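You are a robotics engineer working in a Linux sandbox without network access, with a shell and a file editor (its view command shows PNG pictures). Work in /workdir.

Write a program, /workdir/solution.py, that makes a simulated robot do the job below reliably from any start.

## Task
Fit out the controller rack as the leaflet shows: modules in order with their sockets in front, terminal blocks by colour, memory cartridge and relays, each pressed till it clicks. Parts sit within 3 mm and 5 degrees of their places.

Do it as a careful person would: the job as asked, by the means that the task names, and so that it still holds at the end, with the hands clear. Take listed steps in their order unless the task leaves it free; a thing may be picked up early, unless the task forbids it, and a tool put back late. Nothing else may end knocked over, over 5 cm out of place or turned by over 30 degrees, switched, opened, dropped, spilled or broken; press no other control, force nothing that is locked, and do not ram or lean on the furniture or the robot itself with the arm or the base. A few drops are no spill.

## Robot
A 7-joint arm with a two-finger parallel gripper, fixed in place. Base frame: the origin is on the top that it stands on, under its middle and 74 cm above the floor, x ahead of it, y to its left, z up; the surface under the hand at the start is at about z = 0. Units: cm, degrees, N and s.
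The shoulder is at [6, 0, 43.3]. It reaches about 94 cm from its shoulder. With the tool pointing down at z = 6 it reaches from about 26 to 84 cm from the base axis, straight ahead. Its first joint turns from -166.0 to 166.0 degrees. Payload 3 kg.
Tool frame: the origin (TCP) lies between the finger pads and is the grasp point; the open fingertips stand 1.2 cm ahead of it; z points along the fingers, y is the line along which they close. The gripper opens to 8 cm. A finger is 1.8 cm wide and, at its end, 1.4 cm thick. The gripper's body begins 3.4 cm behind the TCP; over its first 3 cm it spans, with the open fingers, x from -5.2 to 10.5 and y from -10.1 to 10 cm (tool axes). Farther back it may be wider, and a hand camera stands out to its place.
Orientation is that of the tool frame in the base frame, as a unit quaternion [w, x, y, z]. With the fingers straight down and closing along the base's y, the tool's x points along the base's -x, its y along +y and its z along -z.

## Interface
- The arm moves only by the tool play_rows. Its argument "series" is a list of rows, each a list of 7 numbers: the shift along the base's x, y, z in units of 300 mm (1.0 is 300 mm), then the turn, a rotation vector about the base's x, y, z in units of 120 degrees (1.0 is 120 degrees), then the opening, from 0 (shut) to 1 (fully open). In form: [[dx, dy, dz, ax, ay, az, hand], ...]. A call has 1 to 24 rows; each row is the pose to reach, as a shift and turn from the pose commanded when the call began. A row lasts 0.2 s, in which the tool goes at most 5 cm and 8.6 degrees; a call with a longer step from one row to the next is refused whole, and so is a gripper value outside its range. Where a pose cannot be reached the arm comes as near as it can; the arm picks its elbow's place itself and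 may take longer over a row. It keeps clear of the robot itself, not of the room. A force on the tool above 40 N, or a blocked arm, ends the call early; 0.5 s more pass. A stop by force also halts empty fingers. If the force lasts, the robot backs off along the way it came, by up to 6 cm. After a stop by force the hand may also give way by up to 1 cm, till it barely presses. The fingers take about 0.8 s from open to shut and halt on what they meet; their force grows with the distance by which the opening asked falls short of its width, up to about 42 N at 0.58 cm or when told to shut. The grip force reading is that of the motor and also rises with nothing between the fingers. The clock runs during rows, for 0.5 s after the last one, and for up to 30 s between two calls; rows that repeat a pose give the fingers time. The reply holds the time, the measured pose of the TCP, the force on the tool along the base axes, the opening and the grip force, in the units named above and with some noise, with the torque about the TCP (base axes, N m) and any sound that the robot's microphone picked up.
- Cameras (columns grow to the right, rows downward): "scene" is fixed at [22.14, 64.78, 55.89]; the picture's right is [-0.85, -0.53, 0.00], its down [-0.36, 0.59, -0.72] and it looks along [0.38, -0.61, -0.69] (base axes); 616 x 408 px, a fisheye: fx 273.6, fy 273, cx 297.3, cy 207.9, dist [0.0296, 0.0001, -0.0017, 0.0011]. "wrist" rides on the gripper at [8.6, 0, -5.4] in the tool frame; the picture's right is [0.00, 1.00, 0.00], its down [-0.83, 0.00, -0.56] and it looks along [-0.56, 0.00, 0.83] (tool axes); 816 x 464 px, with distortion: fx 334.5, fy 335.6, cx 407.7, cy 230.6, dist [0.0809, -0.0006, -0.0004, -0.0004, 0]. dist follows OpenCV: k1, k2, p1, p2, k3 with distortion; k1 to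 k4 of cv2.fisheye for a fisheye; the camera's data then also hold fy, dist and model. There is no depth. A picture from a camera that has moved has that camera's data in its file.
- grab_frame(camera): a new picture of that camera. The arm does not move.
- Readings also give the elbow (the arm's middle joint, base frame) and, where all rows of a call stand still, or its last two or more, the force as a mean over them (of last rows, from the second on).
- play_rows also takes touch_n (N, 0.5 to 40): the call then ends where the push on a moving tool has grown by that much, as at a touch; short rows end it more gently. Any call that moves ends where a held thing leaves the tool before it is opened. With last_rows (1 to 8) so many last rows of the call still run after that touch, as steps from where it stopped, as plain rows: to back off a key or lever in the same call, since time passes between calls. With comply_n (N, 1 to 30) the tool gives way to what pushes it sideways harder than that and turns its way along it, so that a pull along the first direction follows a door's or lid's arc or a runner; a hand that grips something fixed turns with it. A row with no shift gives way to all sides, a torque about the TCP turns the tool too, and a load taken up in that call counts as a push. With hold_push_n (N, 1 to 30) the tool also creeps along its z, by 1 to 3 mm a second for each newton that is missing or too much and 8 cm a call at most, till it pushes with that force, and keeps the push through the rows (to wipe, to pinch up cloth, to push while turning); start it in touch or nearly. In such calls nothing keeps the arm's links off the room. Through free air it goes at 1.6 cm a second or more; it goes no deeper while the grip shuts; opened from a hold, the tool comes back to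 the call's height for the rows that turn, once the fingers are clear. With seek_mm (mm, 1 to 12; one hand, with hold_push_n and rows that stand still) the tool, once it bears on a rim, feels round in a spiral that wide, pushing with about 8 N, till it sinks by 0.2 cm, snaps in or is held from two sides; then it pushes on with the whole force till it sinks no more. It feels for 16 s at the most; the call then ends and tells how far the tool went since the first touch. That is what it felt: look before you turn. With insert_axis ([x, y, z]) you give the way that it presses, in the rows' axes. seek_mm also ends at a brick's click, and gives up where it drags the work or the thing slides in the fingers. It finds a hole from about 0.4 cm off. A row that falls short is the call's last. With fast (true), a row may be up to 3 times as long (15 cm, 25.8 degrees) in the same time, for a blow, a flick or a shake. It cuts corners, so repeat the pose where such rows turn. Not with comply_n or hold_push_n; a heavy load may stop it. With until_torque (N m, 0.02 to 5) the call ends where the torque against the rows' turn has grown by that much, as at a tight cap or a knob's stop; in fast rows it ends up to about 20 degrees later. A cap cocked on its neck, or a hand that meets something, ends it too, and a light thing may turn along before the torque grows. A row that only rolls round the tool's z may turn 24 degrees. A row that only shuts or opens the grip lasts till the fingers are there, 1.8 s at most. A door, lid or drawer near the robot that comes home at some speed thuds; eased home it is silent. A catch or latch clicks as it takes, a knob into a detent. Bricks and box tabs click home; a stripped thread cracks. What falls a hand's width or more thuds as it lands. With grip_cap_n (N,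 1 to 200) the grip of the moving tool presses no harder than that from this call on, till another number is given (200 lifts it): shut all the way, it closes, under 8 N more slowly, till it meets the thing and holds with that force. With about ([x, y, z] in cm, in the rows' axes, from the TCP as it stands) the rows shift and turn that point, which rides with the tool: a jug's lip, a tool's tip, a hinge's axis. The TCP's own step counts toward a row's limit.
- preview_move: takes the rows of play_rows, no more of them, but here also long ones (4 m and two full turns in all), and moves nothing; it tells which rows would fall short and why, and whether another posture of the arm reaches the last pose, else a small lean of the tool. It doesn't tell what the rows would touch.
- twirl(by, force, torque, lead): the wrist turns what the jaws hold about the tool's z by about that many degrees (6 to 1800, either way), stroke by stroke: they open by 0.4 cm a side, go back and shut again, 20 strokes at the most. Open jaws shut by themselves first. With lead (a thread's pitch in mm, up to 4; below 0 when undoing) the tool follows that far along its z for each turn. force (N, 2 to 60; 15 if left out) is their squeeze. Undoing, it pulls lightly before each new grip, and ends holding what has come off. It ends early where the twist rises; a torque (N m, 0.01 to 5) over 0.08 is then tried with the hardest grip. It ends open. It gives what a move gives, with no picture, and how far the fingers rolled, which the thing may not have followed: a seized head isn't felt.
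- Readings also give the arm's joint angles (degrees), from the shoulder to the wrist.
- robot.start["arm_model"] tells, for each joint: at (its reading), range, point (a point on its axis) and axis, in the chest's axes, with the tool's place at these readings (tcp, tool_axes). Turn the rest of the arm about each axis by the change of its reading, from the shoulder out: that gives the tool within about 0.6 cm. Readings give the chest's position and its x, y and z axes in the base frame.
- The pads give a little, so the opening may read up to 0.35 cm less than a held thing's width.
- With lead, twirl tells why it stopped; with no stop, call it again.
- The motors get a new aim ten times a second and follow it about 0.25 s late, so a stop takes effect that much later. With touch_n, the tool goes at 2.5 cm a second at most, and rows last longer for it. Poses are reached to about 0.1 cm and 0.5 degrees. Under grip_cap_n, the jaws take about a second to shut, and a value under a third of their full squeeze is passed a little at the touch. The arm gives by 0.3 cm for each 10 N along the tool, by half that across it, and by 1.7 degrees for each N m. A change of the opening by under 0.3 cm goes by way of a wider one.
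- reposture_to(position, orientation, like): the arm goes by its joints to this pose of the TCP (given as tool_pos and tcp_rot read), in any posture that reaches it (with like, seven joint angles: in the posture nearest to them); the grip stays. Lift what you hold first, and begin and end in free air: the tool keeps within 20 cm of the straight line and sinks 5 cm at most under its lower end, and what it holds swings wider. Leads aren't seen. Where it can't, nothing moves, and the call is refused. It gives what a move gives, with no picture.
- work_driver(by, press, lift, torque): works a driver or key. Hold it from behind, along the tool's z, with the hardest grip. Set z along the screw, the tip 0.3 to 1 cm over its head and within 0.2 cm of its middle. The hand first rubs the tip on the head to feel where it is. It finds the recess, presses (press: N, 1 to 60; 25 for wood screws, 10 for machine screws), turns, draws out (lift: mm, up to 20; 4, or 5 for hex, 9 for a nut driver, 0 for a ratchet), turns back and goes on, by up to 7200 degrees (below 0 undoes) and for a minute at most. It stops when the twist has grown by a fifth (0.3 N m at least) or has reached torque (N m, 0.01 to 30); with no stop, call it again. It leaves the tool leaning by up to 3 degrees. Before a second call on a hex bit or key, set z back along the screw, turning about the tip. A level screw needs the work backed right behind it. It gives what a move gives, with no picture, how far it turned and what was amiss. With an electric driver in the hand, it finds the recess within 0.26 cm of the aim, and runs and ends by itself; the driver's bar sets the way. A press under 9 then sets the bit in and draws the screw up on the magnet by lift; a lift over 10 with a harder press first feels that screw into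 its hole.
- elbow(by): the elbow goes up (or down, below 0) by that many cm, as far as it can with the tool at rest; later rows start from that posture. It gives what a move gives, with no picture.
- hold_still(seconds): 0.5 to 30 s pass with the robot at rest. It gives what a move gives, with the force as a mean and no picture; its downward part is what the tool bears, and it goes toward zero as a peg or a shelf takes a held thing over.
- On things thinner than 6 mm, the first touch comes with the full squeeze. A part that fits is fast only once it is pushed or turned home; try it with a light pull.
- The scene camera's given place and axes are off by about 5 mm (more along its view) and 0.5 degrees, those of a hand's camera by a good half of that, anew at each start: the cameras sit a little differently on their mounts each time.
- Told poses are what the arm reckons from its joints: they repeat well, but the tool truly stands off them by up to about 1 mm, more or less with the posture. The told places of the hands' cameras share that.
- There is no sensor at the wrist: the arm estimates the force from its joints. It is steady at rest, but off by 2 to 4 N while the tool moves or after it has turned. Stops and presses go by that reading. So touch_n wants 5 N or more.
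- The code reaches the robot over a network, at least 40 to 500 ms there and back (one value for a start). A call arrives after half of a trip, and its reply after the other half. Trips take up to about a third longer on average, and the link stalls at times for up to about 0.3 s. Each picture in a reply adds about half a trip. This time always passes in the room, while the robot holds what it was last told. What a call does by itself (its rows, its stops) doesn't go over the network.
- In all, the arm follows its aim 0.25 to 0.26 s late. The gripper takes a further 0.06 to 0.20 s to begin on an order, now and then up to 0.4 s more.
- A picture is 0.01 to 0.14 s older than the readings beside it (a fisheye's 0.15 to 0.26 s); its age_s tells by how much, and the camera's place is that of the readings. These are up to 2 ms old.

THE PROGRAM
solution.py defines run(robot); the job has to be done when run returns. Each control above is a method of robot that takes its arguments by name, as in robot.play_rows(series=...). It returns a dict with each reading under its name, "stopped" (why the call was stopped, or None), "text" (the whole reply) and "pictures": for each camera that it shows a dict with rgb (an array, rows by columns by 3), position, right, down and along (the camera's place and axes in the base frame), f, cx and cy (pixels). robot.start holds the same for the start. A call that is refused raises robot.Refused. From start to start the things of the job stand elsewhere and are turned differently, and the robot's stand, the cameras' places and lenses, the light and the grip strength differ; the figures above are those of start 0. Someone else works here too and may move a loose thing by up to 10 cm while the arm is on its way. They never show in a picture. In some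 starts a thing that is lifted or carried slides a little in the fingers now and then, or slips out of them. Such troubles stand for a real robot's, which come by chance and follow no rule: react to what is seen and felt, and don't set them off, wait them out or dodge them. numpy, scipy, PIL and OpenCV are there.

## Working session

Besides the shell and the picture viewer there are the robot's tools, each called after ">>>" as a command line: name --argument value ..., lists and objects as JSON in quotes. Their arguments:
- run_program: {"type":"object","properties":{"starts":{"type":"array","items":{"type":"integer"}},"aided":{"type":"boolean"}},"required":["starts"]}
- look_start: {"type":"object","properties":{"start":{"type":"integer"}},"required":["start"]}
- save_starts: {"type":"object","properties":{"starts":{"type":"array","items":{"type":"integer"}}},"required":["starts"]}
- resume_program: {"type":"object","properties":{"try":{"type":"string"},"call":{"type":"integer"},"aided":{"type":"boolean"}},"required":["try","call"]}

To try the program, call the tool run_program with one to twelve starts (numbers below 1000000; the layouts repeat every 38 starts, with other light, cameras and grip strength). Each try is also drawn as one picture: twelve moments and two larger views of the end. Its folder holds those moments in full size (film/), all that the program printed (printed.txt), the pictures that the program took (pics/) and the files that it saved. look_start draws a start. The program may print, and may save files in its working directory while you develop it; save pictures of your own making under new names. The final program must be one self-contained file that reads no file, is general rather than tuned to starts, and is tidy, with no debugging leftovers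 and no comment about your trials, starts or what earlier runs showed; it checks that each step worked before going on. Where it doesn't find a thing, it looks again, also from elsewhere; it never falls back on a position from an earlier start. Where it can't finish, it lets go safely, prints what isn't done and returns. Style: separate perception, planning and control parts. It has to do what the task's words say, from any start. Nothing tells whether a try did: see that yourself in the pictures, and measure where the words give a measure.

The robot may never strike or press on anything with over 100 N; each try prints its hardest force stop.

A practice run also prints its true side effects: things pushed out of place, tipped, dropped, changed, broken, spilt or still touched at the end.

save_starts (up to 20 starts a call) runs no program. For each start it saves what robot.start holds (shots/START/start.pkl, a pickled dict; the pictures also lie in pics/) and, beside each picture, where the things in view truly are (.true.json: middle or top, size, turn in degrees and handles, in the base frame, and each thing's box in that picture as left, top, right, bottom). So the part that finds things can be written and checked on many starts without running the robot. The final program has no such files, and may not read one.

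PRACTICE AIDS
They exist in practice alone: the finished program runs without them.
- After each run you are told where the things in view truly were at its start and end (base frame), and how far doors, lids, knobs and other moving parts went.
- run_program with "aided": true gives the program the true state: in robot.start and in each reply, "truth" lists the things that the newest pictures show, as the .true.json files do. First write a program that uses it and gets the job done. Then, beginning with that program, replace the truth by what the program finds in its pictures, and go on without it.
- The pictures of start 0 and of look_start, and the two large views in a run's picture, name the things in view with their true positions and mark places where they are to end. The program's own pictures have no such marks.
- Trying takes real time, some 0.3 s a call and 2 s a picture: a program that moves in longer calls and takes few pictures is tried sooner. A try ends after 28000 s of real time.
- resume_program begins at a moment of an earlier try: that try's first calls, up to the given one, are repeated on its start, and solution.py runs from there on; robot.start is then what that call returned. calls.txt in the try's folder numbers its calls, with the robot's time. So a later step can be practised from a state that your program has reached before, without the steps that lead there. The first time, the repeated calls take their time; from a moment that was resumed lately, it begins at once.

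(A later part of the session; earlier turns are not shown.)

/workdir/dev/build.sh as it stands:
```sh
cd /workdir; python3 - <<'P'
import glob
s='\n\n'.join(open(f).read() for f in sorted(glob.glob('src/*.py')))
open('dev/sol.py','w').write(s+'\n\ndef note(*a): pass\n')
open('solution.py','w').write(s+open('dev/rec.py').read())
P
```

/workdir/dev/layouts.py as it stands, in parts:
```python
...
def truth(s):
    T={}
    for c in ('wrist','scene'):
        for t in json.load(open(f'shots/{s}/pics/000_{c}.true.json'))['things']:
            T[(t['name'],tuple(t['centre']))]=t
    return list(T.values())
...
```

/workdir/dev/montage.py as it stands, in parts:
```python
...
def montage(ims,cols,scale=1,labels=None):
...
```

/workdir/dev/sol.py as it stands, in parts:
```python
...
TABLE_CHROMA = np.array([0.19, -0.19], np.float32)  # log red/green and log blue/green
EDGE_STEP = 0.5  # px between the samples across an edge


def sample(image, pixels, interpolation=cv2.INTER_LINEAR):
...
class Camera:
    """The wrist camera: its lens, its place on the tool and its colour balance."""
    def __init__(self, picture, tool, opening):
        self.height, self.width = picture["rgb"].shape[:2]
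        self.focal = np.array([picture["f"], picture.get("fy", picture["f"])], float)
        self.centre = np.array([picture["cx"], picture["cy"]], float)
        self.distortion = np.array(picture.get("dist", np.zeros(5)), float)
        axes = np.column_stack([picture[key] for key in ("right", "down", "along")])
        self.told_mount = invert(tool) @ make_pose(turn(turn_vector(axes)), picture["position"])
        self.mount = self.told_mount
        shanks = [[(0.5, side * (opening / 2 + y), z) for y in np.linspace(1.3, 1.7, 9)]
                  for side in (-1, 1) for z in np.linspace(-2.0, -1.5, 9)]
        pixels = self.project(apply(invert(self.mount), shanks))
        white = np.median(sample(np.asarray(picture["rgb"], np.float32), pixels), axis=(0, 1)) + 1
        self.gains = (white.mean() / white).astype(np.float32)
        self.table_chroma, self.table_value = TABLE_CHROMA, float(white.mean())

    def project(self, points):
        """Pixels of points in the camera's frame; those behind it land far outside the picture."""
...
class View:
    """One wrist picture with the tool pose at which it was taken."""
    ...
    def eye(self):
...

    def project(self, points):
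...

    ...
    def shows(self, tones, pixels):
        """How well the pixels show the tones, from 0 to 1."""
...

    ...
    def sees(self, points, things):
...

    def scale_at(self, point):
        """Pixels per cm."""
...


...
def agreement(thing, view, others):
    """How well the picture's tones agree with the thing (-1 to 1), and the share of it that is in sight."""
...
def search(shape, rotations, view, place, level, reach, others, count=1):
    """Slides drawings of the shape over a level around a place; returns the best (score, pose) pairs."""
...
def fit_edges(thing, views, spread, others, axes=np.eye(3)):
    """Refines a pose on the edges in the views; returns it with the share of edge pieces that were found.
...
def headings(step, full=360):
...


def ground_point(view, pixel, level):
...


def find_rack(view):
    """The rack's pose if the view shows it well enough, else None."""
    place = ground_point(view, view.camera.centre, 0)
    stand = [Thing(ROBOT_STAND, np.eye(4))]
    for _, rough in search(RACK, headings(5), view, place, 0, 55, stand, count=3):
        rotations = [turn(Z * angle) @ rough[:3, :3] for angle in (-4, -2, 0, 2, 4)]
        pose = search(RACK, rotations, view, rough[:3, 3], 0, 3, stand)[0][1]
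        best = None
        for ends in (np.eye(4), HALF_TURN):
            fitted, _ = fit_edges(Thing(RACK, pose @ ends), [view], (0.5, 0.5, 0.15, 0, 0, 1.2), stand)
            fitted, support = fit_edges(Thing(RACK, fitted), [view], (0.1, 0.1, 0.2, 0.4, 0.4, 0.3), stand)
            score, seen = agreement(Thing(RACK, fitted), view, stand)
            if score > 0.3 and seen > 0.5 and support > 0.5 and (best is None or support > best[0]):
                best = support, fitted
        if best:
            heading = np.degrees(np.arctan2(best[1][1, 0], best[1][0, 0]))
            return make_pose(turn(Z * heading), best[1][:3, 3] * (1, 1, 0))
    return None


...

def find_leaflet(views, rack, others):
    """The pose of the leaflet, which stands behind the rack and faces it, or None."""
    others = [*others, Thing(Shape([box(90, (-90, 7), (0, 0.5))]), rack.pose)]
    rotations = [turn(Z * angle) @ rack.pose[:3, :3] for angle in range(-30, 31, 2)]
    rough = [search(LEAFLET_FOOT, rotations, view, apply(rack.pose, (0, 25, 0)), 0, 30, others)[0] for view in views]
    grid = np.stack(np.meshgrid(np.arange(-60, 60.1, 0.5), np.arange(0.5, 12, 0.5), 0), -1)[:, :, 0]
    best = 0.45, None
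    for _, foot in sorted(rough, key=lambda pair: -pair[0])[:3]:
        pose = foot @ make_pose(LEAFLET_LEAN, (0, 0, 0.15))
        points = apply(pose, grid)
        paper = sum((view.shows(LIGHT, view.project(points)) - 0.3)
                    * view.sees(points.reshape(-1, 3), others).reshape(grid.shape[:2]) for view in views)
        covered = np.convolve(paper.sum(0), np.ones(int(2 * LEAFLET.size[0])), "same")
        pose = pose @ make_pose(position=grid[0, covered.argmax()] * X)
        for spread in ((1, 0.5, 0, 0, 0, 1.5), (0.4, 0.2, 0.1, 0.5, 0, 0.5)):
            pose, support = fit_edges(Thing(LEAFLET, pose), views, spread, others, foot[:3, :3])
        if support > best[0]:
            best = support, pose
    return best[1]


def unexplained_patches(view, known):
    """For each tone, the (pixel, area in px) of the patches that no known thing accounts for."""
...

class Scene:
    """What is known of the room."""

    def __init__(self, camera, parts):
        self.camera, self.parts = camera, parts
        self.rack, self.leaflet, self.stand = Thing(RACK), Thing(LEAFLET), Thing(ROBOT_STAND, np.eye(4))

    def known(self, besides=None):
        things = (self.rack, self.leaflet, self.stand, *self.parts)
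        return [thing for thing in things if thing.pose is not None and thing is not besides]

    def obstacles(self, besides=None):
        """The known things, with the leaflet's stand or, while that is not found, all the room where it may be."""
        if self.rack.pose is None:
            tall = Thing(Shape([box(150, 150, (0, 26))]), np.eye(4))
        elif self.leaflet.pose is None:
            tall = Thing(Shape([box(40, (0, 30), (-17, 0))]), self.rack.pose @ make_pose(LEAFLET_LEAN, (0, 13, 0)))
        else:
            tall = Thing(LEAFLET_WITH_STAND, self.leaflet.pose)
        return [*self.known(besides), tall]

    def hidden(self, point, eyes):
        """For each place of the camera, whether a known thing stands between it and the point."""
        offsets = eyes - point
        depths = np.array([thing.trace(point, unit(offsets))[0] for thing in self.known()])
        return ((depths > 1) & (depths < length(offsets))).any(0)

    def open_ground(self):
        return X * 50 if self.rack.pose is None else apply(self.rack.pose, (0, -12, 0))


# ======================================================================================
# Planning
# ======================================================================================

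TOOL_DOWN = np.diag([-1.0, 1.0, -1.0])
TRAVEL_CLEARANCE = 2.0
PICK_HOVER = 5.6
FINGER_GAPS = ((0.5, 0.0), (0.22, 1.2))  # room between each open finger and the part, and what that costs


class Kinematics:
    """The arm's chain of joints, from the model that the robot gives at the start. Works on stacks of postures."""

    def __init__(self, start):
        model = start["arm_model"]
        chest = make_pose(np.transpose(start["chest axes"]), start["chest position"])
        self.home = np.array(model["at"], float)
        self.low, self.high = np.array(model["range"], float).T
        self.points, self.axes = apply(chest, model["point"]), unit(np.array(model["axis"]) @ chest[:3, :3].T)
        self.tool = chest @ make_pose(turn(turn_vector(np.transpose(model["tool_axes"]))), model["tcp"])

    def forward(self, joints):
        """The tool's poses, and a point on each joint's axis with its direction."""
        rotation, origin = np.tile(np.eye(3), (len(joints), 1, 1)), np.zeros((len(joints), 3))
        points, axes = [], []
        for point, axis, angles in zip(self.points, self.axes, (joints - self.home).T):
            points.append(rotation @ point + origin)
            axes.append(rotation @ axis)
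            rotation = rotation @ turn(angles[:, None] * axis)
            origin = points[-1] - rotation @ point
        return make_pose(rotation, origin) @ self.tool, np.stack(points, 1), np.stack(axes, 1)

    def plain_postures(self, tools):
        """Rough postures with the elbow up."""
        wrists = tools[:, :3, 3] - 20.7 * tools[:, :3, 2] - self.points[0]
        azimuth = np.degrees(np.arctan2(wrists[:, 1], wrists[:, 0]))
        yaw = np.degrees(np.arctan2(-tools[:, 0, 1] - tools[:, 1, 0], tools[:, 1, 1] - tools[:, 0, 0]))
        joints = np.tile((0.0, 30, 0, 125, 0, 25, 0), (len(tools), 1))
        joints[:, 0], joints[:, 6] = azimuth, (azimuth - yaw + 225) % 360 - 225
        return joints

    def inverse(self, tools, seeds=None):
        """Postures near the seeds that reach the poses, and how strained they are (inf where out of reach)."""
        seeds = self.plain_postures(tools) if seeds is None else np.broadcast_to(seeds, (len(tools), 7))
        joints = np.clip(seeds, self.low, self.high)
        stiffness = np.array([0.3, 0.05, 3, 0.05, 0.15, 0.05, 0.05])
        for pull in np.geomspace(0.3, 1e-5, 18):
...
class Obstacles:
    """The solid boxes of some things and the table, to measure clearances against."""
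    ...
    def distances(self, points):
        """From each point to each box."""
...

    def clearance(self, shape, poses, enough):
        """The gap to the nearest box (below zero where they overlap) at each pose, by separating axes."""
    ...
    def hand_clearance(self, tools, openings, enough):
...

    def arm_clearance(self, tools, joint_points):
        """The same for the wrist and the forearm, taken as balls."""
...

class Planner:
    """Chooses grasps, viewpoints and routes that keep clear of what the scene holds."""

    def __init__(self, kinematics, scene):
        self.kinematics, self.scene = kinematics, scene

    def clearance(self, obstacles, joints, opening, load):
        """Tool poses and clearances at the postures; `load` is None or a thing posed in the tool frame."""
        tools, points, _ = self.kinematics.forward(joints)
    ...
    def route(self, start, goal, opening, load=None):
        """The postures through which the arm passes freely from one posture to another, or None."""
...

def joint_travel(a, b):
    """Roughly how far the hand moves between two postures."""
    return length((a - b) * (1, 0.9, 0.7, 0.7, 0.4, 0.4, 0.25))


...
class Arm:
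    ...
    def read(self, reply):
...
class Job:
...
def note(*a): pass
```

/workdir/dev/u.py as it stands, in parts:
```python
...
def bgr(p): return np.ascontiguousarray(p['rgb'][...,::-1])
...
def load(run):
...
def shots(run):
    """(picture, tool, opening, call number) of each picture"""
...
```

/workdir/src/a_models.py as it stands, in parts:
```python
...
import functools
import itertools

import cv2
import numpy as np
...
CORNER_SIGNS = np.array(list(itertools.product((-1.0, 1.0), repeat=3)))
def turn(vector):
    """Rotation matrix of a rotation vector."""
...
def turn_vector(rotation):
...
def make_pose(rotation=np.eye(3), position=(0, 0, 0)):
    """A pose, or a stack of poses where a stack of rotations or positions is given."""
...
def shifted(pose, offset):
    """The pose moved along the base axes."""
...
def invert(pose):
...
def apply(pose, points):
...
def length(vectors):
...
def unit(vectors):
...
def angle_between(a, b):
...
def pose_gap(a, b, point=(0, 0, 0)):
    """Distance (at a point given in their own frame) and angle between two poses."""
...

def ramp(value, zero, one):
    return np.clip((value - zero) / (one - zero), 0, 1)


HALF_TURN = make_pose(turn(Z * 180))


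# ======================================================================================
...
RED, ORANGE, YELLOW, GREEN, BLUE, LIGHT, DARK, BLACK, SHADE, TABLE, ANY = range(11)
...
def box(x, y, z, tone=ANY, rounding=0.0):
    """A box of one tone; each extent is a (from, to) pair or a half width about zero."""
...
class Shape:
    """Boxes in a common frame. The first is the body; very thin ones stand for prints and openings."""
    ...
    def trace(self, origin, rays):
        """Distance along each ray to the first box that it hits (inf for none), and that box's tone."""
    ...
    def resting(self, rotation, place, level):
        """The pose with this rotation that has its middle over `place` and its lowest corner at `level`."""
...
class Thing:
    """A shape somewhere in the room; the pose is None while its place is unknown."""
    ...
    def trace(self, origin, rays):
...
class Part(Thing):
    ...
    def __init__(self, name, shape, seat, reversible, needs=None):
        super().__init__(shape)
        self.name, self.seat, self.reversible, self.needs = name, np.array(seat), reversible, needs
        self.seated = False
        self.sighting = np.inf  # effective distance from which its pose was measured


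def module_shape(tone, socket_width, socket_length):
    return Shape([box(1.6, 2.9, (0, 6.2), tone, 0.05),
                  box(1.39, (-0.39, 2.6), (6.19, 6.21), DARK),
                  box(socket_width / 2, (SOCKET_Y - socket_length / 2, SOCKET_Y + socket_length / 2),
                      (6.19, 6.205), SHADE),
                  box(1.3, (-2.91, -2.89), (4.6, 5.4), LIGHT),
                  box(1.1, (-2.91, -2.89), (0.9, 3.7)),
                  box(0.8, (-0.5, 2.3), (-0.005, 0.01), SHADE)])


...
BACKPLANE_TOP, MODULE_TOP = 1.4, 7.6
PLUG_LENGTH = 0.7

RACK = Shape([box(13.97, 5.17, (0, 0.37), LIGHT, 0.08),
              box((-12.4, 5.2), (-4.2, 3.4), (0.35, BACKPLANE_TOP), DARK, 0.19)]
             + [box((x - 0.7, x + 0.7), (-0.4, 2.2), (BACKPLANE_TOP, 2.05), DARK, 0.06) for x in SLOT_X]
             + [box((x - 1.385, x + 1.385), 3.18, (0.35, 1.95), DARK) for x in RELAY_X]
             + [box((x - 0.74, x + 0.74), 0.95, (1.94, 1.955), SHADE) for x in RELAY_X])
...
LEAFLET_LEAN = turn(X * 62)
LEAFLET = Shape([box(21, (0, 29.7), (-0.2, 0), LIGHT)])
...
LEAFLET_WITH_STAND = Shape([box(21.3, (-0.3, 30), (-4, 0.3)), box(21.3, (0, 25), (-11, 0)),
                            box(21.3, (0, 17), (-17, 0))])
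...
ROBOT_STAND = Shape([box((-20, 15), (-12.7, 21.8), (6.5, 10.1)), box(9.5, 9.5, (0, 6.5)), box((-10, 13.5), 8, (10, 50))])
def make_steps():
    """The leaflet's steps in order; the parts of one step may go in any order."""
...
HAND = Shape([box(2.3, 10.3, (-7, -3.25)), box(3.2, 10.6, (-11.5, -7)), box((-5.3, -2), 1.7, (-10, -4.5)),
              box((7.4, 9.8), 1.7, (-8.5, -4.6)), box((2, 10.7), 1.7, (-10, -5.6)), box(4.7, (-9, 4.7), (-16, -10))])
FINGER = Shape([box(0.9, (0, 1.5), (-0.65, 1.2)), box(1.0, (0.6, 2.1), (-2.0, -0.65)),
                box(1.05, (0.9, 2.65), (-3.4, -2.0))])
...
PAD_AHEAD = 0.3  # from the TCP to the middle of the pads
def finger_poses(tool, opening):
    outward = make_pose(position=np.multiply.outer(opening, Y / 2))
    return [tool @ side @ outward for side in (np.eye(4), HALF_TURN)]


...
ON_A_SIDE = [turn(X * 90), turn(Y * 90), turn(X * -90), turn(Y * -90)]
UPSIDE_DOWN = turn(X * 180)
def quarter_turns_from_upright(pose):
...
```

```bash
cd /workdir; python3 - <<'EOF'
s=open('src/b_perception.py').read()
i=s.index("def find_rack");j=s.index("def find_leaflet")
s=s[:i]+'''def judge(shape, pose, view, spread, others, axes=np.eye(3)):
    """Fits a pose to a view; returns how good the match is (0 to 2) and the fitted pose."""
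    pose, support = fit_edges(Thing(shape, pose), [view], spread, others, axes)
    score, seen = agreement(Thing(shape, pose), view, others)
    return (score + support) * ramp(seen, 0.1, 0.5), pose


def best_of(matches):
    return max(matches, key=lambda match: match[0], default=(0.0, None))


def find_rack(view, others):
    """The rack's pose as it appears in the view, or None if the view doesn't show it well."""
    for _, rough in search(RACK, headings(5), view, ground_point(view, view.camera.centre, 0), 0, 55, others, count=3):
        rotations = [turn(Z * angle) @ rough[:3, :3] for angle in (-4, -2, 0, 2, 4)]
        rough = search(RACK, rotations, view, rough[:3, 3], 0, 3, others)[0][1]
        fits = [fit_edges(Thing(RACK, rough @ ends), [view], (0.5, 0.5, 0.3, 0, 0, 1.2), others)[0]
                for ends in (np.eye(4), HALF_TURN)]
        quality, pose = best_of(judge(RACK, fit, view, (0.15, 0.15, 0.3, 0.6, 0.6, 0.4), others) for fit in fits)
        if quality > SURE:
            return pose
    return None


def calibrate(camera, sightings):
    """Finds the camera's true mount from (view, apparent rack pose) pairs; returns the rack's true pose."""
    marks = np.array([(x, y, 1) for x in (-11, 11) for y in (-3, 3)], float)
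    seen = [(view.tool, apply(invert(view.pose) @ pose, marks)) for view, pose in sightings]
    rough = levelled(sightings[-1][1])

    def unpack(values):
        return (camera.mount @ make_pose(turn(values[3:6]), values[:3]),
                rough @ make_pose(turn(Z * values[9]), values[6:9]))

    def errors(values):
        mount, rack = unpack(values)
        misses = [(apply(tool @ mount, points) - apply(rack, marks)).ravel() / (0.002 * length(points).mean())
                  for tool, points in seen]
        return np.concatenate(misses + [values[:6] / 0.5, [rack[2, 3] / 0.04]])

    camera.mount, rack_pose = unpack(least_squares(errors, np.zeros(10), loss="soft_l1").x)
    return rack_pose


'''+s[j:]
s=s.replace('''        self.told_mount = invert(tool) @ make_pose(turn(turn_vector(axes)), picture["position"])
        self.mount = self.told_mount
''','''        self.mount = invert(tool) @ make_pose(turn(turn_vector(axes)), picture["position"])
''')
s=s.replace('''EDGE_STEP = 0.5  # px between the samples across an edge
''','''EDGE_STEP = 0.5  # px between the samples across an edge
LIKELY, SURE = 1.05, 1.4  # qualities of a match
''')
i=s.index("class Scene")
s=s[:i]+'''class Scene:
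    """What is known of the room, kept up to date from each view."""

    def __init__(self, camera, parts):
        self.camera, self.parts = camera, parts
        self.rack, self.leaflet, self.stand = Thing(RACK), Thing(LEAFLET), Thing(ROBOT_STAND, np.eye(4))
        self.held = None
        self.spots = np.array(list(itertools.product(range(-30, 31, 3), range(-24, 19, 3), [0])), float)
        self.bare = np.zeros(len(self.spots), bool)

    def known(self, besides=None):
        things = (self.rack, self.leaflet, self.stand, *self.parts)
        return [thing for thing in things if thing.pose is not None and thing is not besides]

    def loose(self):
        return [part for part in self.parts if not part.seated and part is not self.held]

    def missing(self):
        return [part for part in self.loose() if part.pose is None]

    def obstacles(self, besides=None):
        """The known things, with the leaflet's stand or, while that is not found, all the room where it may be."""
        if self.rack.pose is None:
            tall = Thing(Shape([box(150, 150, (0, 26))]), np.eye(4))
        elif self.leaflet.pose is None:
            tall = Thing(Shape([box(40, (0, 30), (-17, 0))]), self.rack.pose @ make_pose(LEAFLET_LEAN, (0, 13, 0)))
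        else:
            tall = Thing(LEAFLET_WITH_STAND, self.leaflet.pose)
        return [*self.known(besides), tall]

    def hidden(self, point, eyes, besides=None):
        """For each place of the camera, whether a known thing stands between it and the point."""
        offsets = eyes - point
        depths = np.array([thing.trace(point, unit(offsets))[0] for thing in self.known(besides)])
        return ((depths > 0.5) & (depths < length(offsets))).any(0)

    def open_ground(self):
        return X * 50 if self.rack.pose is None else apply(self.rack.pose, (0, -12, 0))

    def bare_spots(self):
        return apply(self.rack.pose, self.spots[self.bare])

    def observe(self, view):
        """Follows the loose parts that the view shows, and looks in it for the missing ones."""
        for part in self.loose():
            if part.pose is not None:
                self.follow(part, view)
        for small in (False, True):
            wanted = [part for part in self.missing() if part.reversible == small]
            patches = unexplained_patches(view, self.known()) if wanted else {}
            for part in wanted:
                self.discover(part, view, patches[part.shape.tones[0]])
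        spots = apply(self.rack.pose, self.spots)
        shown = view.sees(spots, self.known())
        around = spots[:, None] + 1.5 * CORNER_SIGNS * (1, 1, 0)
        self.bare[shown] = view.shows(TABLE, view.project(around[shown])).mean(1) > 0.7

    def follow(self, part, view):
        others = self.known(part)
        score, seen = agreement(part, view, others)
        if seen < 0.4:
            return
        ends = [np.eye(4)] if part.reversible else [np.eye(4), HALF_TURN]
        quality, pose = best_of(judge(part.shape, part.pose @ end, view, (0.25, 0.25, 0, 0, 0, 4), others) for end in ends)
        if quality < SURE:
            quality, pose = best_of([(quality + 0.05, pose), self.match(part, view, part.middle, 2.5)])
        if quality > LIKELY:
            self.record(part, view, pose, quality)
        elif score < 0 and seen > 0.7:
            part.lose()

    def discover(self, part, view, patches):
        matches = []
        for pixel, area in sorted(patches, key=lambda patch: -patch[1]):
            place = ground_point(view, pixel, part.shape.size.min() / 2)
            size = np.sqrt(area) / view.scale_at(place)
            if (len(matches) < 6 and 0.45 * part.shape.radius < size < 15 and length(place - self.rack.middle) < 60
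                    and view.sees(place[None], [thing for thing in self.known() if thing.shape.radius > 20])[0]):
                matches.append(self.match(part, view, place, 1 + 0.7 * size))
        quality, pose = best_of(matches)
        if quality > LIKELY + 0.1:
            self.record(part, view, pose, quality)

    def match(self, part, view, point, reach):
        """The best (quality, pose) of the part, resting in any way on any surface near the line of sight to a point."""
        shape, others = part.shape, self.known(part)
        places = []
        for level in RESTING_LEVELS:
            place = ground_point(view, view.project(point), level + shape.size.mean() / 2)
            if level == 0 or (abs(self.heights_around(place, 0.7 * shape.radius) - level) < 0.15).any():
                places.append((place, level))
        upright = headings(12, 180 if part.reversible else 360)
        fallen = [heading @ side for heading in headings(12)
                  for side in [*ON_A_SIDE[:2 if part.reversible else 4], UPSIDE_DOWN]]
        matches = []
        for rotations, handicap in ((upright, 0), (fallen, 0.08)):
            rough = [found for place, level in places
                     for found in search(shape, rotations, view, place, level, reach, others, count=4) if found[0] > 0]
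            for _, pose in sorted(rough, key=lambda found: -found[0])[:6]:
                quality, pose = judge(shape, pose, view, (0.25, 0.25, 0, 0, 0, 7), others)
                matches.append((quality - handicap, pose))
            if not rough or best_of(matches)[0] > SURE:
                break
        return best_of(matches)

    def heights_around(self, place, radius):
        """Heights of the rack and the seated parts around a place."""
        above = place * (1, 1, 0) + 500 * Z
        steps = np.linspace(-radius, radius, 5)
        rays = unit(np.array(list(itertools.product(steps, steps, [-500]))))
        fixed = [self.rack, *(part for part in self.parts if part.seated)]
        return np.maximum(500 - np.min([thing.trace(above, rays)[0] for thing in fixed], axis=0), 0)

    def record(self, part, view, pose, quality):
        """Takes over a newly seen pose, unless it only repeats one that was seen better."""
        sighting = length(apply(pose, part.shape.middle) - view.eye) * (1 + 3 * ramp(quality, SURE, LIKELY))
        if part.pose is None or sighting < 1.3 * part.sighting or (
                length(apply(pose, part.shape.corners) - apply(part.pose, part.shape.corners)).max() > sighting / 60):
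            note("record", part.name, "%.2f %.0f" % (quality, sighting), apply(pose, part.shape.middle), turn_vector(pose[:3, :3]).round()) if part.pose is None or pose_gap(pose, part.pose)[0] > 0.3 or pose_gap(pose, part.pose)[1] > 8 else 0
            part.pose, part.sighting = pose, sighting
        part.seen_in = view

    def locate_held(self, view, grip):
        """Where the held part sits in the tool frame, given where it was thought to sit, with the match's quality."""
        part, others, axes = self.held, self.known(self.held), view.tool[:3, :3]
        quality, pose = judge(part.shape, view.tool @ grip, view, (0.15, 0.03, 0.12, 0.3, 2, 0.3), others, axes)
        part.pose = pose
        return quality, invert(view.tool) @ pose

    def locate_rack(self, view):
        """The rack's pose as this view shows it, which cancels the arm's small errors in this posture."""
        seated = [part for part in self.parts if part.seated]
        boxes = RACK.boxes + [(centre + part.seat, *rest) for part in seated for centre, *rest in part.shape.boxes]
        others = [thing for thing in self.known(self.rack) if thing not in seated]
        pose, support = fit_edges(Thing(Shape(boxes), self.rack.pose), [view], (0.1, 0.1, 0.05, 0.1, 0.1, 0.2), others)
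        note("  rack %.2f" % support, apply(invert(self.rack.pose) @ pose, self.held.seat) - self.held.seat)
        return pose if support > 0.4 else self.rack.pose
'''
open('src/b_perception.py','w').write(s)

s=open('src/a_models.py').read()
s=s.replace('''def ramp(value''','''def levelled(pose):
    """The pose set upright on the table."""
    return make_pose(turn(Z * np.degrees(np.arctan2(pose[1, 0], pose[0, 0]))), pose[:3, 3] * (1, 1, 0))


def ramp(value''')
s=s.replace('''        self.sighting = np.inf  # effective distance from which its pose was measured
''','''        self.sighting = np.inf  # effective distance from which its pose was measured
        self.seen_in = None
        self.last_place = None

    def lose(self):
        if self.pose is not None:
            self.last_place, self.pose = self.middle * (1, 1, 0), None

    def seats(self, rack_pose):
        seat = rack_pose @ make_pose(position=self.seat)
        return np.array([seat, seat @ HALF_TURN] if self.reversible else [seat])
''')
s=s.replace('''PLUG_LENGTH = 0.7
''','''PLUG_LENGTH = 0.7
RESTING_LEVELS = (0, 0.37, BACKPLANE_TOP, 2.0, MODULE_TOP)
''')
open('src/a_models.py','w').write(s)
EOF
sh dev/build.sh
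cat > dev/t6.py <<'EOF'
from u import *
import sol
from sol import *
from layouts import truth
import time
racks=pickle.load(open('dev/racks0.pkl','rb'));leaf={}
for s in (6,10,12,15,17,26,30,32,34,18,23):
    S=shots(f'008_start{s}'); cam=Camera(*S[0][:3]); V=[View(cam,*x[:3]) for x in S]; m0=cam.mount
    parts=[p for st in make_steps() for p in st]; sc=Scene(cam,parts)
    sg=[(v,find_rack(v,sc.known())) for v in V]; sg=[x for x in sg if x[1] is not None]
    r=sc.rack.pose=calibrate(cam,sg); m=invert(m0)@cam.mount
    sc.leaflet.pose=find_leaflet(V,sc.rack,sc.known()); racks[s]=r; leaf[s]=sc.leaflet.pose
    t0=time.time();cnt=[]
    for v in V: sc.observe(v); cnt.append(len(sc.missing()))
    t0=time.time()-t0
    res=[]
    for v in V[-5:]:
        f,sup=fit_edges(sc.rack,[v],(.1,.1,.1,0,0,.3),sc.known(sc.rack)); res.append((f[:3,3]-r[:3,3]))
    T=truth(s);err=[]
    for p in parts:
        if p.pose is None: continue
        e=min(((length(p.middle-t['centre']),min(pose_gap(p.pose@h,make_pose(turn(Z*t['yaw'])))[1] for h in ([np.eye(4),HALF_TURN] if p.reversible else [np.eye(4)]))) for t in T if p.name.startswith(t['name'])))
        err.append(e)
        if e[0]>.3 or e[1]>4: print('   BAD',p.name,e)
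    print(s,len(sg),'%.1fs'%t0,cnt,r[:3,3],'mount',m[:3,3],'res',np.abs(res).max(0),np.max(err,0),sc.bare.sum())
pickle.dump((racks,leaf),open('dev/fixed.pkl','wb'))
EOF
python3 dev/t6.py
```

```text
   BAD power supply module (np.float64(0.07176504284213993), np.float64(179.92984699141965))
   BAD input module (np.float64(0.06994566758146725), np.float64(179.99914996482366))
   BAD blue terminal block (np.float64(0.24546433044397198), np.float64(179.99999999413774))
6 6 6.4s [4, 2, 1, 0, 0, 0, 0] [48.807 14.885  0.005] mount [-0.263  0.123  0.104] res [0.032 0.027 0.032] [  0.245 180.   ] 250
10 6 4.0s [5, 1, 1, 0, 0, 0, 0] [24.001 49.969  0.006] mount [0.206 0.096 0.077] res [0.053 0.019 0.022] [0.103 2.915] 212
   BAD output module (np.float64(0.5029225638559675), np.float64(178.5018220137468))
12 6 5.5s [10, 1, 0, 0, 0, 0, 0] [24.012 40.002 -0.004] mount [-0.263 -0.309  0.203] res [0.058 0.021 0.021] [  0.503 178.502] 189
   BAD safety module (np.float64(0.04889385043868334), np.float64(179.82171083062553))
15 6 4.3s [8, 1, 0, 0, 0, 0, 0] [40.055 36.015  0.01 ] mount [-0.465  0.002  0.491] res [0.011 0.043 0.05 ] [  0.146 179.822] 211
   BAD output module (np.float64(0.03445404967759842), np.float64(179.3257550132995))
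   BAD yellow terminal block (np.float64(0.3995254412601022), np.float64(179.99999999672008))
17 6 5.3s [12, 1, 0, 0, 0, 0, 0] [24.057 39.969  0.005] mount [ 0.004 -0.145  0.23 ] res [0.029 0.021 0.019] [  0.4 180. ] 184
   BAD safety module (np.float64(0.04821490258807432), np.float64(179.5693656442652))
26 6 4.6s [11, 1, 0, 0, 0, 0, 0] [23.989 50.018  0.007] mount [-0.066  0.155  0.082] res [0.021 0.042 0.025] [  0.107 179.569] 201
   BAD yellow terminal block (np.float64(0.790930978542845), np.float64(179.99999997750427))
30 6 6.1s [12, 1, 0, 0, 0, 0, 0] [24.009 50.049  0.024] mount [0.187 0.316 0.255] res [0.059 0.015 0.041] [  0.791 180.   ] 199
   BAD power supply module (np.float64(0.11875771706812217), np.float64(179.38834981552995))
   BAD output module (np.float64(0.049391615689436216), np.float64(179.19389013535917))
32 6 7.1s [6, 1, 1, 0, 0, 0, 0] [24.047 49.978  0.   ] mount [ 0.096  0.059 -0.14 ] res [0.035 0.045 0.025] [  0.14  179.388] 205
   BAD power supply module (np.float64(0.11446934904290719), np.float64(178.7886375268325))
34 6 7.7s [5, 3, 0, 0, 0, 0, 0] [45.269 11.299  0.018] mount [0.397 0.132 0.503] res [0.085 0.026 0.031] [  0.181 178.789] 236
18 6 6.9s [3, 0, 0, 0, 0, 0] [41.696 21.967  0.009] mount [-0.199  0.3    0.397] res [0.006 0.036 0.018] [0.162 1.77 ] 214
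   BAD input module (np.float64(0.06416145847319203), np.float64(179.19417172127459))
23 6 2.9s [5, 1, 0, 0, 0, 0] [ 40.    -19.004   0.009] mount [-0.032 -0.023 -0.157] res [0.028 0.016 0.029] [  0.17  179.194] 211
```

```bash
cd /workdir; python3 - <<'EOF'
s=open('src/b_perception.py').read()
i=s.index("        ends = [np.eye(4)] if part.reversible");j=s.index("        if quality > LIKELY:\n            self.record")
s=s[:i]+'''        quality, pose = judge(part.shape, part.pose, view, (0.25, 0.25, 0, 0, 0, 4), others)
        if not part.reversible:
            straight, reversed_ = (agreement(Thing(part.shape, pose @ end), view, others)[0] for end in BOTH_ENDS)
            if reversed_ > straight + 0.05:
                quality, pose = quality + reversed_ - straight, pose @ HALF_TURN
        if quality < SURE and seen > 0.75:
            quality, pose = best_of([(quality + 0.15 * (quality > LIKELY), pose), self.match(part, view, part.middle, 2.5)])
'''+s[j:]
s=s.replace('''        sighting = length(apply(pose, part.shape.middle) - view.eye) * (1 + 3 * ramp(quality, SURE, LIKELY))
''','''        there = Thing(part.shape, pose)
        seen = agreement(there, view, self.known(part))[1]
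        sighting = length(there.middle - view.eye) * (1 + 3 * ramp(quality, SURE, LIKELY)) / seen ** 2
''')
s=s.replace("for ends in (np.eye(4), HALF_TURN)]","for ends in BOTH_ENDS]")
open('src/b_perception.py','w').write(s)
s=open('src/a_models.py').read()
s=s.replace('''HALF_TURN = make_pose(turn(Z * 180))
''','''HALF_TURN = make_pose(turn(Z * 180))
BOTH_ENDS = np.array([np.eye(4), HALF_TURN])
''').replace("for side in (np.eye(4), HALF_TURN)]","for side in BOTH_ENDS]")
s=s.replace('''        seat = rack_pose @ make_pose(position=self.seat)
        return np.array([seat, seat @ HALF_TURN] if self.reversible else [seat])
''','''        return rack_pose @ make_pose(position=self.seat) @ BOTH_ENDS[:2 if self.reversible else 1]
''')
open('src/a_models.py','w').write(s)

s=open('src/c_planning.py').read()
s=s.replace('''PICK_HOVER = 5.6
FINGER_GAPS = ((0.5, 0.0), (0.22, 1.2))  # room between each open finger and the part, and what that costs
''','''PICK_HOVER = 5.6
PLACE_HOVERS = (2.2, 3.8, 5.5, 7.4, 9.4, 12)
SET_DOWN_COST = 7.0

# Choices of a grasp, each with its cost: the depth of the pads' middle under the part's top, and the room between
# each open finger and the part.
GRASP_DEPTHS = ((1.3, 0.0), (0.7, 0.2), (0.4, 0.8), (0.1, 1.8), (-0.2, 3.5))
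FINGER_GAPS = ((0.5, 0.0), (0.22, 1.5))
GRASP_TILTS = (0, 8, 16, 24, 31, 40, 48, 55)


def joint_travel(a, b):
    """Roughly how far the hand moves between two postures."""
    return length((a - b) * (1, 0.9, 0.7, 0.7, 0.4, 0.4, 0.25))


class Grasp(NamedTuple):
    """A way to hold a part, or a stack of such ways."""
    hold: np.ndarray  # the tool's pose in the part's frame
    width: float
    opening: float
    cost: float = 0.0

    def select(self, index):
        return Grasp(*(np.asarray(field)[index] for field in self))


class Stop(NamedTuple):
    """Where the hand takes or leaves a part, and where it hovers before that."""
    contact: np.ndarray
    hover: np.ndarray
    posture: np.ndarray


class Transfer(NamedTuple):
    """A way to bring a part to its seat or, where no grasp allows that, to a better place on the table."""
    cost: float
    grasp: Grasp
    pick: Stop
    place: Stop
    target: np.ndarray
    seats: bool


def grasps_of(shape, pose):
    """All the grasps from above on two opposite faces of a resting part."""
    vertical = abs(pose[2, :3]).argmax()
    up = np.eye(3)[vertical] * np.sign(pose[2, vertical])
    centre, half = shape.centres[0], shape.halves[0]
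    tilts = np.unique(np.outer((-1, 1), GRASP_TILTS))
    grasps = []
    for closing, across in itertools.permutations({0, 1, 2} - {vertical}):
        line, side = np.eye(3)[closing], np.eye(3)[across]
        middle = np.where(line, shape.middle, centre)
        rotations = turn(tilts[:, None] * line) @ np.column_stack([np.cross(up, line), line, -up])
        for (depth, depth_cost), (gap, gap_cost), offset, end in itertools.product(
                GRASP_DEPTHS, FINGER_GAPS, (0, -1, 1), BOTH_ENDS):
            if depth < half[vertical]:
                pads = middle + up * (half[vertical] - depth) + side * offset * 0.55 * half[across]
                cost = depth_cost + gap_cost + 2 * abs(offset) + 0.5 * (closing != 1)
                grasps += [(hold, shape.size[closing], shape.size[closing] + 2 * gap, cost)
                           for hold in make_pose(rotations, pads - PAD_AHEAD * rotations[:, :, 2]) @ end]
    return Grasp(*map(np.array, zip(*grasps)))


def tilt_cost(poses, holds):
    """What the tool's lean costs, for each hold (rows) and each pose of the part (columns)."""
    tilt = angle_between(holds[:, None, :3, 2], -poses[None, :, 2, :3])
    return np.where(tilt < 62, (tilt / 35) ** 2, np.inf)
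''')
i=s.index("\n\ndef joint_travel",s.index("class Planner"))
s=s[:i]+'''
    def rate_stops(self, part, poses, grasps, lifts, joints):
        """The cost of taking or leaving the part at each pose with each grasp, coming along `lifts`, and the stops."""
        obstacles = Obstacles(self.scene.obstacles(part))
        tools = poses @ grasps.hold
        hovers = shifted(tools, lifts)
        body = Obstacles([Thing(part.shape, make_pose(position=100 * Z))]).clearance(HAND, shifted(grasps.hold, 100 * Z), 1.5)
        fingers, load = np.full(len(tools), 0.5), np.full(len(tools), 0.2)
        for share in (0, 1, 0.15, 0.35, 0.65):
            live = np.minimum(body, fingers) > 0.08
            if live.any():
                raised = shifted(tools[live], share * lifts[live])
                body[live] = np.minimum(body[live], obstacles.clearance(HAND, raised, 1.5))
                for finger in finger_poses(raised, grasps.opening[live]):
                    fingers[live] = np.minimum(fingers[live], obstacles.clearance(FINGER, finger, 0.5))
                if share > 0.2:
                    carried = shifted(poses, share * lifts)[live]
                    load[live] = np.minimum(load[live], obstacles.clearance(part.shape, carried, 0.2))
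        live = np.minimum(body, fingers) > 0.08
        cost = np.where(live, 3 * ramp(body, 1.5, 0) ** 2 + 4 * ramp(fingers, 0.5, 0) ** 2 + 5 * (load < 0.05), np.inf)
        postures = np.zeros((len(tools), 7))
        if live.any():
            seeds = None
            for stage in (tools[live], hovers[live]):
                seeds, strain = self.kinematics.inverse(stage, seeds)
                gaps = obstacles.arm_clearance(*self.kinematics.forward(seeds)[:2])
                cost[live] += np.where(gaps > 0, strain / 2 + ramp(gaps, 2, 0), np.inf)
            postures[live] = seeds
            cost += joint_travel(joints, postures) / 150
        return cost, [Stop(*fields) for fields in zip(tools, hovers, postures)]

    def rate_picks(self, part, pose, grasps, joints, failed=()):
        lifts = -PICK_HOVER * (pose @ grasps.hold)[:, :3, 2]
        cost, stops = self.rate_stops(part, pose, grasps, lifts, joints)
        hovers = np.array([stop.hover for stop in stops])
        eyes = (hovers @ self.scene.camera.mount)[:, :3, 3]
        corners = apply(pose, part.shape.centres[0] + 0.6 * CORNER_SIGNS * part.shape.halves[0])
        cost += 8 * np.mean([self.scene.hidden(corner, eyes, part) for corner in corners], axis=0) ** 2
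        return cost + failure_cost(stops, failed), stops

    def rate_places(self, part, poses, grasps, joints, failed=()):
        obstacles = Obstacles(self.scene.obstacles(part))
        heights = np.full(len(poses), float(PLACE_HOVERS[-1]))
        for height in PLACE_HOVERS[-2::-1]:
            heights[obstacles.clearance(part.shape, shifted(poses, height * Z), 1.2) > 1.15] = height
        cost, stops = self.rate_stops(part, poses, grasps, heights[:, None] * Z, joints)
        return cost + failure_cost(stops, failed), stops

    def resting_places(self, part, joints):
        """Poses on the bare table from which the part can be taken better, with their costs."""
        spots = self.scene.bare_spots()
        room = Obstacles(self.scene.obstacles(part)).distances(spots + 2 * Z)[:, :-1].min(1)
        reach = length((spots - self.kinematics.points[0])[:, :2])
        merit = 3 * ramp(room, 11, 4) + 2 * ramp(abs(reach - 54), 6, 22) + length(spots - part.middle) / 60
        chosen = []
        for k in np.argsort(merit):
            if len(chosen) < 4 and room[k] > part.shape.radius + 1.5 and all(length(spots[k] - spots[chosen]) > 8):
                chosen.append(k)
        leans = [(np.eye(3), 0)] + [(turn(axis * lean), 2) for axis in (X, Y) for lean in (-6, 6)]
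        if quarter_turns_from_upright(part.pose) > 0:
            leans += [(side, 2 * SET_DOWN_COST) for side in ON_A_SIDE]
        places = [(part.shape.resting(heading @ self.scene.rack.pose[:3, :3] @ lean, spots[k], 0), merit[k] + cost)
                  for k in chosen for heading in headings(45) for lean, cost in leans]
        if not places:
            return np.zeros((0, 4, 4)), np.zeros(0)
        poses, costs = map(np.array, zip(*places))
        plain = grasps_of(part.shape, np.eye(4))
        best = (plain.cost + tilt_cost(np.eye(4)[None], plain.hold)[:, 0]).argsort()[:2]
        upright = np.array([levelled(pose) for pose in poses])
        onward = np.min([self.rate_places(part, upright, plain.select([k] * len(poses)), joints)[0] for k in best], axis=0)
        return poses, SET_DOWN_COST + costs + np.minimum(onward, SET_DOWN_COST)

    def cheapest(self, part, grasps, targets, target_costs, seats, joints, failed, limit=np.inf):
        """The best transfer among these grasps and targets that costs less than the limit, or None."""
        bounds = grasps.cost[:, None] + target_costs + tilt_cost(targets, grasps.hold)
        picks = {0: None} if part is self.scene.held else {}
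        if not picks:
            bounds += tilt_cost(part.pose[None], grasps.hold)
        best = None
        for _ in range(60):
            order = bounds.argsort(axis=None)[:120]
            rows, columns = np.unravel_index(order[bounds.flat[order] < limit], bounds.shape)
            if not len(rows):
                break
            if any(row not in picks for row in rows):
                new = [row for row in bounds.min(1).argsort() if row not in picks][:120]
                cost, stops = self.rate_picks(part, part.pose, grasps.select(new), joints, failed)
                bounds[new] += cost[:, None]
                picks.update(zip(new, stops))
                continue
            cost, stops = self.rate_places(part, targets[columns], grasps.select(rows), joints, failed)
            cost += bounds[rows, columns]
            bounds[rows, columns] = np.inf
            k = cost.argmin()
            if cost[k] < (best.cost if best else limit):
                best = Transfer(cost[k], grasps.select(rows[k]), picks[rows[k]], stops[k], targets[columns[k]], seats)
                limit = 0.85 * cost[k] - 0.5
        return best

    def transfer(self, part, joints, failed, grasp=None):
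        """The best transfer of a loose part, or of the part that is held with the given grasp; None if there is none."""
        grasps = grasps_of(part.shape, part.pose) if grasp is None else grasp.select(np.newaxis)
        best = None
        if part.needs is None or part.needs.seated:
            best = self.cheapest(part, grasps, part.seats(self.scene.rack.pose), 0, True, joints, failed)
        if best is None or best.cost > SET_DOWN_COST + 2:
            limit = best.cost if best else np.inf
            best = self.cheapest(part, grasps, *self.resting_places(part, joints), False, joints, failed, limit) or best
        return best


def failure_cost(stops, failed):
    """Discourages tool poses like those that have failed."""
    tools = np.array([stop.contact for stop in stops])
    return sum(4 * ramp(length(tools[:, :3, 3] - pose[:3, 3]), 3, 1)
               * ramp(length(turn_vector(tools[:, :3, :3] @ pose[:3, :3].T)), 25, 0) for pose in failed)
'''
open('src/c_planning.py','w').write(s)
s=open('src/a_models.py').read()
s=s.replace("import itertools\n","import itertools\nfrom typing import NamedTuple\n")
open('src/a_models.py','w').write(s)
EOF
sh dev/build.sh
cat > dev/t7.py <<'EOF'
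# offline planning on the true layouts
from u import *
import sol
from sol import *
from layouts import truth
import time
racks,leaf=pickle.load(open('dev/fixed.pkl','rb'))
def setup(s):
    class R: start=pickle.load(open(f'shots/{s}/start.pkl','rb'))
    j=Job(R); sc=j.scene; sc.rack.pose=racks[s]
    T=truth(s)
    for p in sc.parts:
        for t in T:
            if p.name.startswith(t['name']): p.pose=make_pose(turn(Z*t['yaw']),(*t['centre'][:2],0)); T.remove(t); break
    if s in leaf: sc.leaflet.pose=leaf[s]
    else:
        for t in T:
            if t['name']=='leaflet': sc.leaflet.pose=make_pose(turn(Z*t['yaw']),(*t['centre'][:2],0))@make_pose(LEAFLET_LEAN,(0,-9.65,.15))
        if sc.leaflet.pose is None: sc.leaflet.pose=sc.rack.pose@make_pose(LEAFLET_LEAN,(0,20,.15))
    sc.bare[:]=True
    return j
if __name__=='__main__':
  for s in map(int,sys.argv[1:]):
    j=setup(s); sc=j.scene; q=j.kinematics.inverse(make_pose(TOOL_DOWN,sc.rack.pose[:3,3]+20*Z)[None])[0][0]; o=[];t0=time.time()
    for p in sc.parts:
        if p.pose is None: o.append('?'); p.pose=p.seats(sc.rack.pose)[0]; p.seated=True; continue
        txt=p.name[:3]
        for k in range(3):
            t=j.planner.transfer(p,q,[])
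            if t is None: txt+=':NONE'; break
            r1=j.planner.route(q,t.pick.posture,t.grasp.opening)
            p.pose=None
            r2=j.planner.route(t.pick.posture,t.place.posture,t.grasp.width,Thing(p.shape,invert(t.grasp.hold)))
            p.pose=t.target;q=t.place.posture
            if t.cost>4.5 or r1 is None or r2 is None: txt+=':%s%.0f%s/t%.0f%s'%('' if t.seats else 'S',t.cost,'xyz'[abs(t.grasp.hold[:3,1]).argmax()],angle_between(t.pick.contact[:3,2],-Z),'' if r1 is not None and r2 is not None else ' NOROUTE%d%d'%(r1 is None,r2 is None))
            if t.seats: break
        p.pose=p.seats(sc.rack.pose)[0]; p.seated=True
        if ':' in txt: o.append(txt)
    print(s,'%.0fs'%(time.time()-t0),' '.join(o),flush=True)
EOF
export OMP_NUM_THREADS=1 OPENBLAS_NUM_THREADS=1; (python3 dev/t7.py $(seq 0 18) > v/p0.txt 2>&1 & python3 dev/t7.py $(seq 19 37) 39 > v/p1.txt 2>&1; wait); cat v/p0.txt v/p1.txt
```

```text
0 3s pro:NONE rel:S9x/t8 rel:6y/t0
1 4s gre:6y/t31 ? mem:S13x/t8 rel:S10x/t16
2 2s inp:5y/t8
3 4s mem:S9x/t8 rel:S9x/t0
4 4s yel:5y/t31 mem:S13x/t8 rel:S9x/t0
5 4s pow:5x/t24 NOROUTE01 ? yel:S15x/t40 mem:S10x/t16 rel:S9x/t8
6 3s rel:7y/t8 rel:9x/t16
7 3s 
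8 3s yel:5y/t24 mem:S9x/t0 rel:8y/t8
9 3s mem:10y/t16 rel:S9x/t0 rel:7y/t16
10 3s gre:S9x/t8 rel:S9x/t0
11 3s mem:S10x/t16 rel:5y/t8 rel:8y/t0
12 2s yel:6y/t31 rel:9x/t16
13 3s pro:5y/t31 saf:S8x/t0 mem:S10x/t8
14 4s pro:S15x/t31 yel:S12x/t24 mem:S13x/t24 rel:8y/t0
15 3s mem:S9x/t0 rel:7y/t16
16 5s pro:S9x/t0 saf:S9x/t0 gre:S9x/t0 mem:NONE rel:S9x/t8
17 3s mem:S10x/t0
18 4s yel:S20y/t55 rel:S10x/t24 rel:7y/t0
19 3s yel:S16y/t48 mem:S10x/t24
20 3s yel:6y/t31 mem:S9x/t0
21 3s mem:S9x/t0
22 2s 
23 2s yel:5y/t31
24 3s mem:NONE
25 4s mem:S15x/t8 rel:S9x/t0 rel:9x/t16
26 3s pro:5y/t24 mem:S9x/t8
27 3s mem:S12x/t16 rel:8y/t0 rel:8x/t16
28 3s rel:9x/t16
29 3s rel:7y/t8
30 2s 
31 4s rel:S9x/t0 rel:9x/t16
32 3s pro:6y/t31 blu:5y/t24 mem:5y/t31 rel:6y/t16
33 2s 
34 3s rel:S9x/t8
35 3s gre:S10x/t16 rel:6y/t8 rel:9x/t16
36 4s pro:10y/t40 rel:7y/t40
37 2s 
39 4s gre:6y/t40 yel:6y/t31 mem:S9x/t0 rel:S9x/t8
```

```bash
cd /workdir; cat > dev/t8.py <<'EOF'
from t7 import *
for s,(x,y,a) in {0:(53.5,45.6,-81.4),3:(42.5,6.1,177),8:(43.5,53.8,-76.6),13:(53.8,53.7,-82.4),14:(53.7,52,-79.4)}.items():
    leaf[s]=make_pose(turn(Z*a),(x,y,0))@make_pose(LEAFLET_LEAN,(0,-9.65,.15))
pickle.dump((racks,leaf),open('dev/fixed.pkl','wb'))
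for s,k in ((0,1),(16,9),(24,9),(14,1)):
    j=setup(s);sc=j.scene;p=sc.parts[k]
    l=invert(sc.rack.pose)@p.pose; print(s,p.name,l[:3,3],turn_vector(l[:3,:3]))
    for o in sc.parts[:k]: o.pose=o.seats(sc.rack.pose)[0];o.seated=True
    g=grasps_of(p.shape,p.pose);c,st=j.planner.rate_picks(p,p.pose,g,j.arm.joints);c=c+g.cost+tilt_cost(p.pose[None],g.hold)[:,0]
    print(len(c),np.isfinite(c).sum())
    for i in c.argsort()[:3]: print('  ',c[i],g.hold[i][:3,3],g.hold[i][:3,1],g.hold[i][:3,2],st[i].posture.round())
    ob=Obstacles(sc.obstacles(p));tools=p.pose@g.hold;cl=ob.hand_clearance(tools,g.opening,2);q,strain=j.kinematics.inverse(tools);ok=np.isfinite(strain)
    ac=ob.arm_clearance(*j.kinematics.forward(q)[:2])
    for i in np.where(ok,-cl,99).argsort()[:4]: print('  cl',cl[i],ac[i],g.hold[i][:3,3],g.hold[i][:3,1],g.hold[i][:3,2],q[i].round())
EOF
python3 dev/t8.py
```

```text
0 processor module [-26.203  17.96    0.   ] [  0.      0.    -35.809]
1800 0
   inf [0.    0.246 5.072] [1. 0. 0.] [ 0.    -0.819 -0.574] [0. 0. 0. 0. 0. 0. 0.]
   inf [0.    0.223 5.101] [1. 0. 0.] [ 0.    -0.743 -0.669] [0. 0. 0. 0. 0. 0. 0.]
   inf [0.    0.193 5.13 ] [1. 0. 0.] [ 0.    -0.643 -0.766] [0. 0. 0. 0. 0. 0. 0.]
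  cl -0.7518221611827691 7.515606083602641 [ 0.122 -0.005  6.674] [ 0. -1. -0.] [-0.407  0.    -0.914] [65. 81. -1. 48. -8. 28. 18.]
  cl -0.7518221611827691 7.515606083602641 [ 0.122 -0.005  6.674] [ 0. -1. -0.] [-0.407  0.    -0.914] [65. 81. -1. 48. -8. 28. 18.]
  cl -0.7518272325053896 7.514207351736829 [ 0.122 -0.005  6.674] [0. 1. 0.] [-0.407  0.    -0.914] [  65.   81.   -1.   48.   -8.   28. -162.]
  cl -0.7518272325053896 7.514207351736829 [ 0.122 -0.005  6.674] [0. 1. 0.] [-0.407  0.    -0.914] [  65.   81.   -1.   48.   -8.   28. -162.]
16 memory cartridge [-0.573  9.969  0.   ] [ 0.     0.    36.254]
1440 0
   inf [0.    0.246 2.172] [1. 0. 0.] [ 0.    -0.819 -0.574] [0. 0. 0. 0. 0. 0. 0.]
   inf [0.    0.223 2.201] [1. 0. 0.] [ 0.    -0.743 -0.669] [0. 0. 0. 0. 0. 0. 0.]
   inf [0.    0.193 2.23 ] [1. 0. 0.] [ 0.    -0.643 -0.766] [0. 0. 0. 0. 0. 0. 0.]
  cl -0.18478619504502447 6.189373514657801 [ 0.    -0.208  3.174] [1. 0. 0.] [ 0.    -0.407 -0.914] [  56.   50.    1.  105.   10.   48. -168.]
  cl -0.18478619504502447 6.189373494750482 [ 0.    -0.208  3.174] [-1. -0.  0.] [ 0.    -0.407 -0.914] [ 56.  50.   1. 105.  10.  48.  12.]
  cl -0.18478619504502491 6.189373514657801 [ 0.    -0.208  3.174] [1. 0. 0.] [ 0.    -0.407 -0.914] [  56.   50.    1.  105.   10.   48. -168.]
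  cl -0.18478619504502536 6.189373494750482 [ 0.    -0.208  3.174] [-1. -0.  0.] [ 0.    -0.407 -0.914] [ 56.  50.   1. 105.  10.  48.  12.]
24 memory cartridge [-5.915  8.196  0.   ] [  0.     0.   -36.03]
1440 0
   inf [0.    0.246 2.172] [1. 0. 0.] [ 0.    -0.819 -0.574] [0. 0. 0. 0. 0. 0. 0.]
   inf [0.    0.223 2.201] [1. 0. 0.] [ 0.    -0.743 -0.669] [0. 0. 0. 0. 0. 0. 0.]
   inf [0.    0.193 2.23 ] [1. 0. 0.] [ 0.    -0.643 -0.766] [0. 0. 0. 0. 0. 0. 0.]
  cl -0.6114132440204618 5.714007264411494 [0.    0.485 2.557] [1. 0. 0.] [ 0.    -0.515 -0.857] [   9.   52.    4.  105.   56.   35. -138.]
  cl -0.6114132440204618 5.854851219620572 [0.    0.485 2.857] [1. 0. 0.] [ 0.    -0.515 -0.857] [   9.   52.    3.  106.   56.   35. -138.]
  cl -0.6114132440204618 5.854851215105539 [0.    0.485 2.857] [-1. -0.  0.] [ 0.    -0.515 -0.857] [  9.  52.   3. 106.  56.  35.  42.]
  cl -0.6114132440204618 5.995695192669439 [0.    0.485 3.157] [1. 0. 0.] [ 0.    -0.515 -0.857] [   9.   52.    3.  106.   56.   35. -138.]
14 processor module [-31.133   7.847   0.   ] [ 0.     0.    29.975]
1800 60
   6.423329253133188 [ 0.    -1.75   5.757] [-1. -0. -0.] [ 0.     0.515 -0.857] [ 78.  69.  -3.  63. -39.  32.  78.]
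   6.5333844955925615 [ 0.    -1.75   5.757] [1. 0. 0.] [ 0.     0.515 -0.857] [  78.   69.   -3.   62.  -39.   32. -102.]
   6.653982164971775 [ 0.    -1.75   6.057] [-1. -0. -0.] [ 0.     0.515 -0.857] [ 78.  69.  -3.  63. -39.  32.  78.]
  cl 2.0 7.493467135269457 [ 0.    -1.75   6.657] [1. 0. 0.] [ 0.     0.515 -0.857] [  76.   83.   -3.   43.  -34.   36. -109.]
  cl 2.0 7.485106968208909 [ 0.    -1.75   6.657] [-1. -0. -0.] [ 0.     0.515 -0.857] [ 76.  83.  -3.  43. -34.  36.  71.]
  cl 2.0 7.493467135269457 [ 0.    -1.75   6.657] [1. 0. 0.] [ 0.     0.515 -0.857] [  76.   83.   -3.   43.  -34.   36. -109.]
  cl 2.0 7.485106968208909 [ 0.    -1.75   6.657] [-1. -0. -0.] [ 0.     0.515 -0.857] [ 76.  83.  -3.  43. -34.  36.  71.]
```

```bash
cd /workdir; cat > dev/t9.py <<'EOF'
from u import *
ims=[bgr(pickle.load(open(f'shots/{s}/start.pkl','rb'))['pictures']['wrist']) for s in (15,11,17,30)]
cv2.imwrite('v/a.png',montage(ims,2,0.8))
EOF
python3 dev/t9.py
```

```text
(no output)
```

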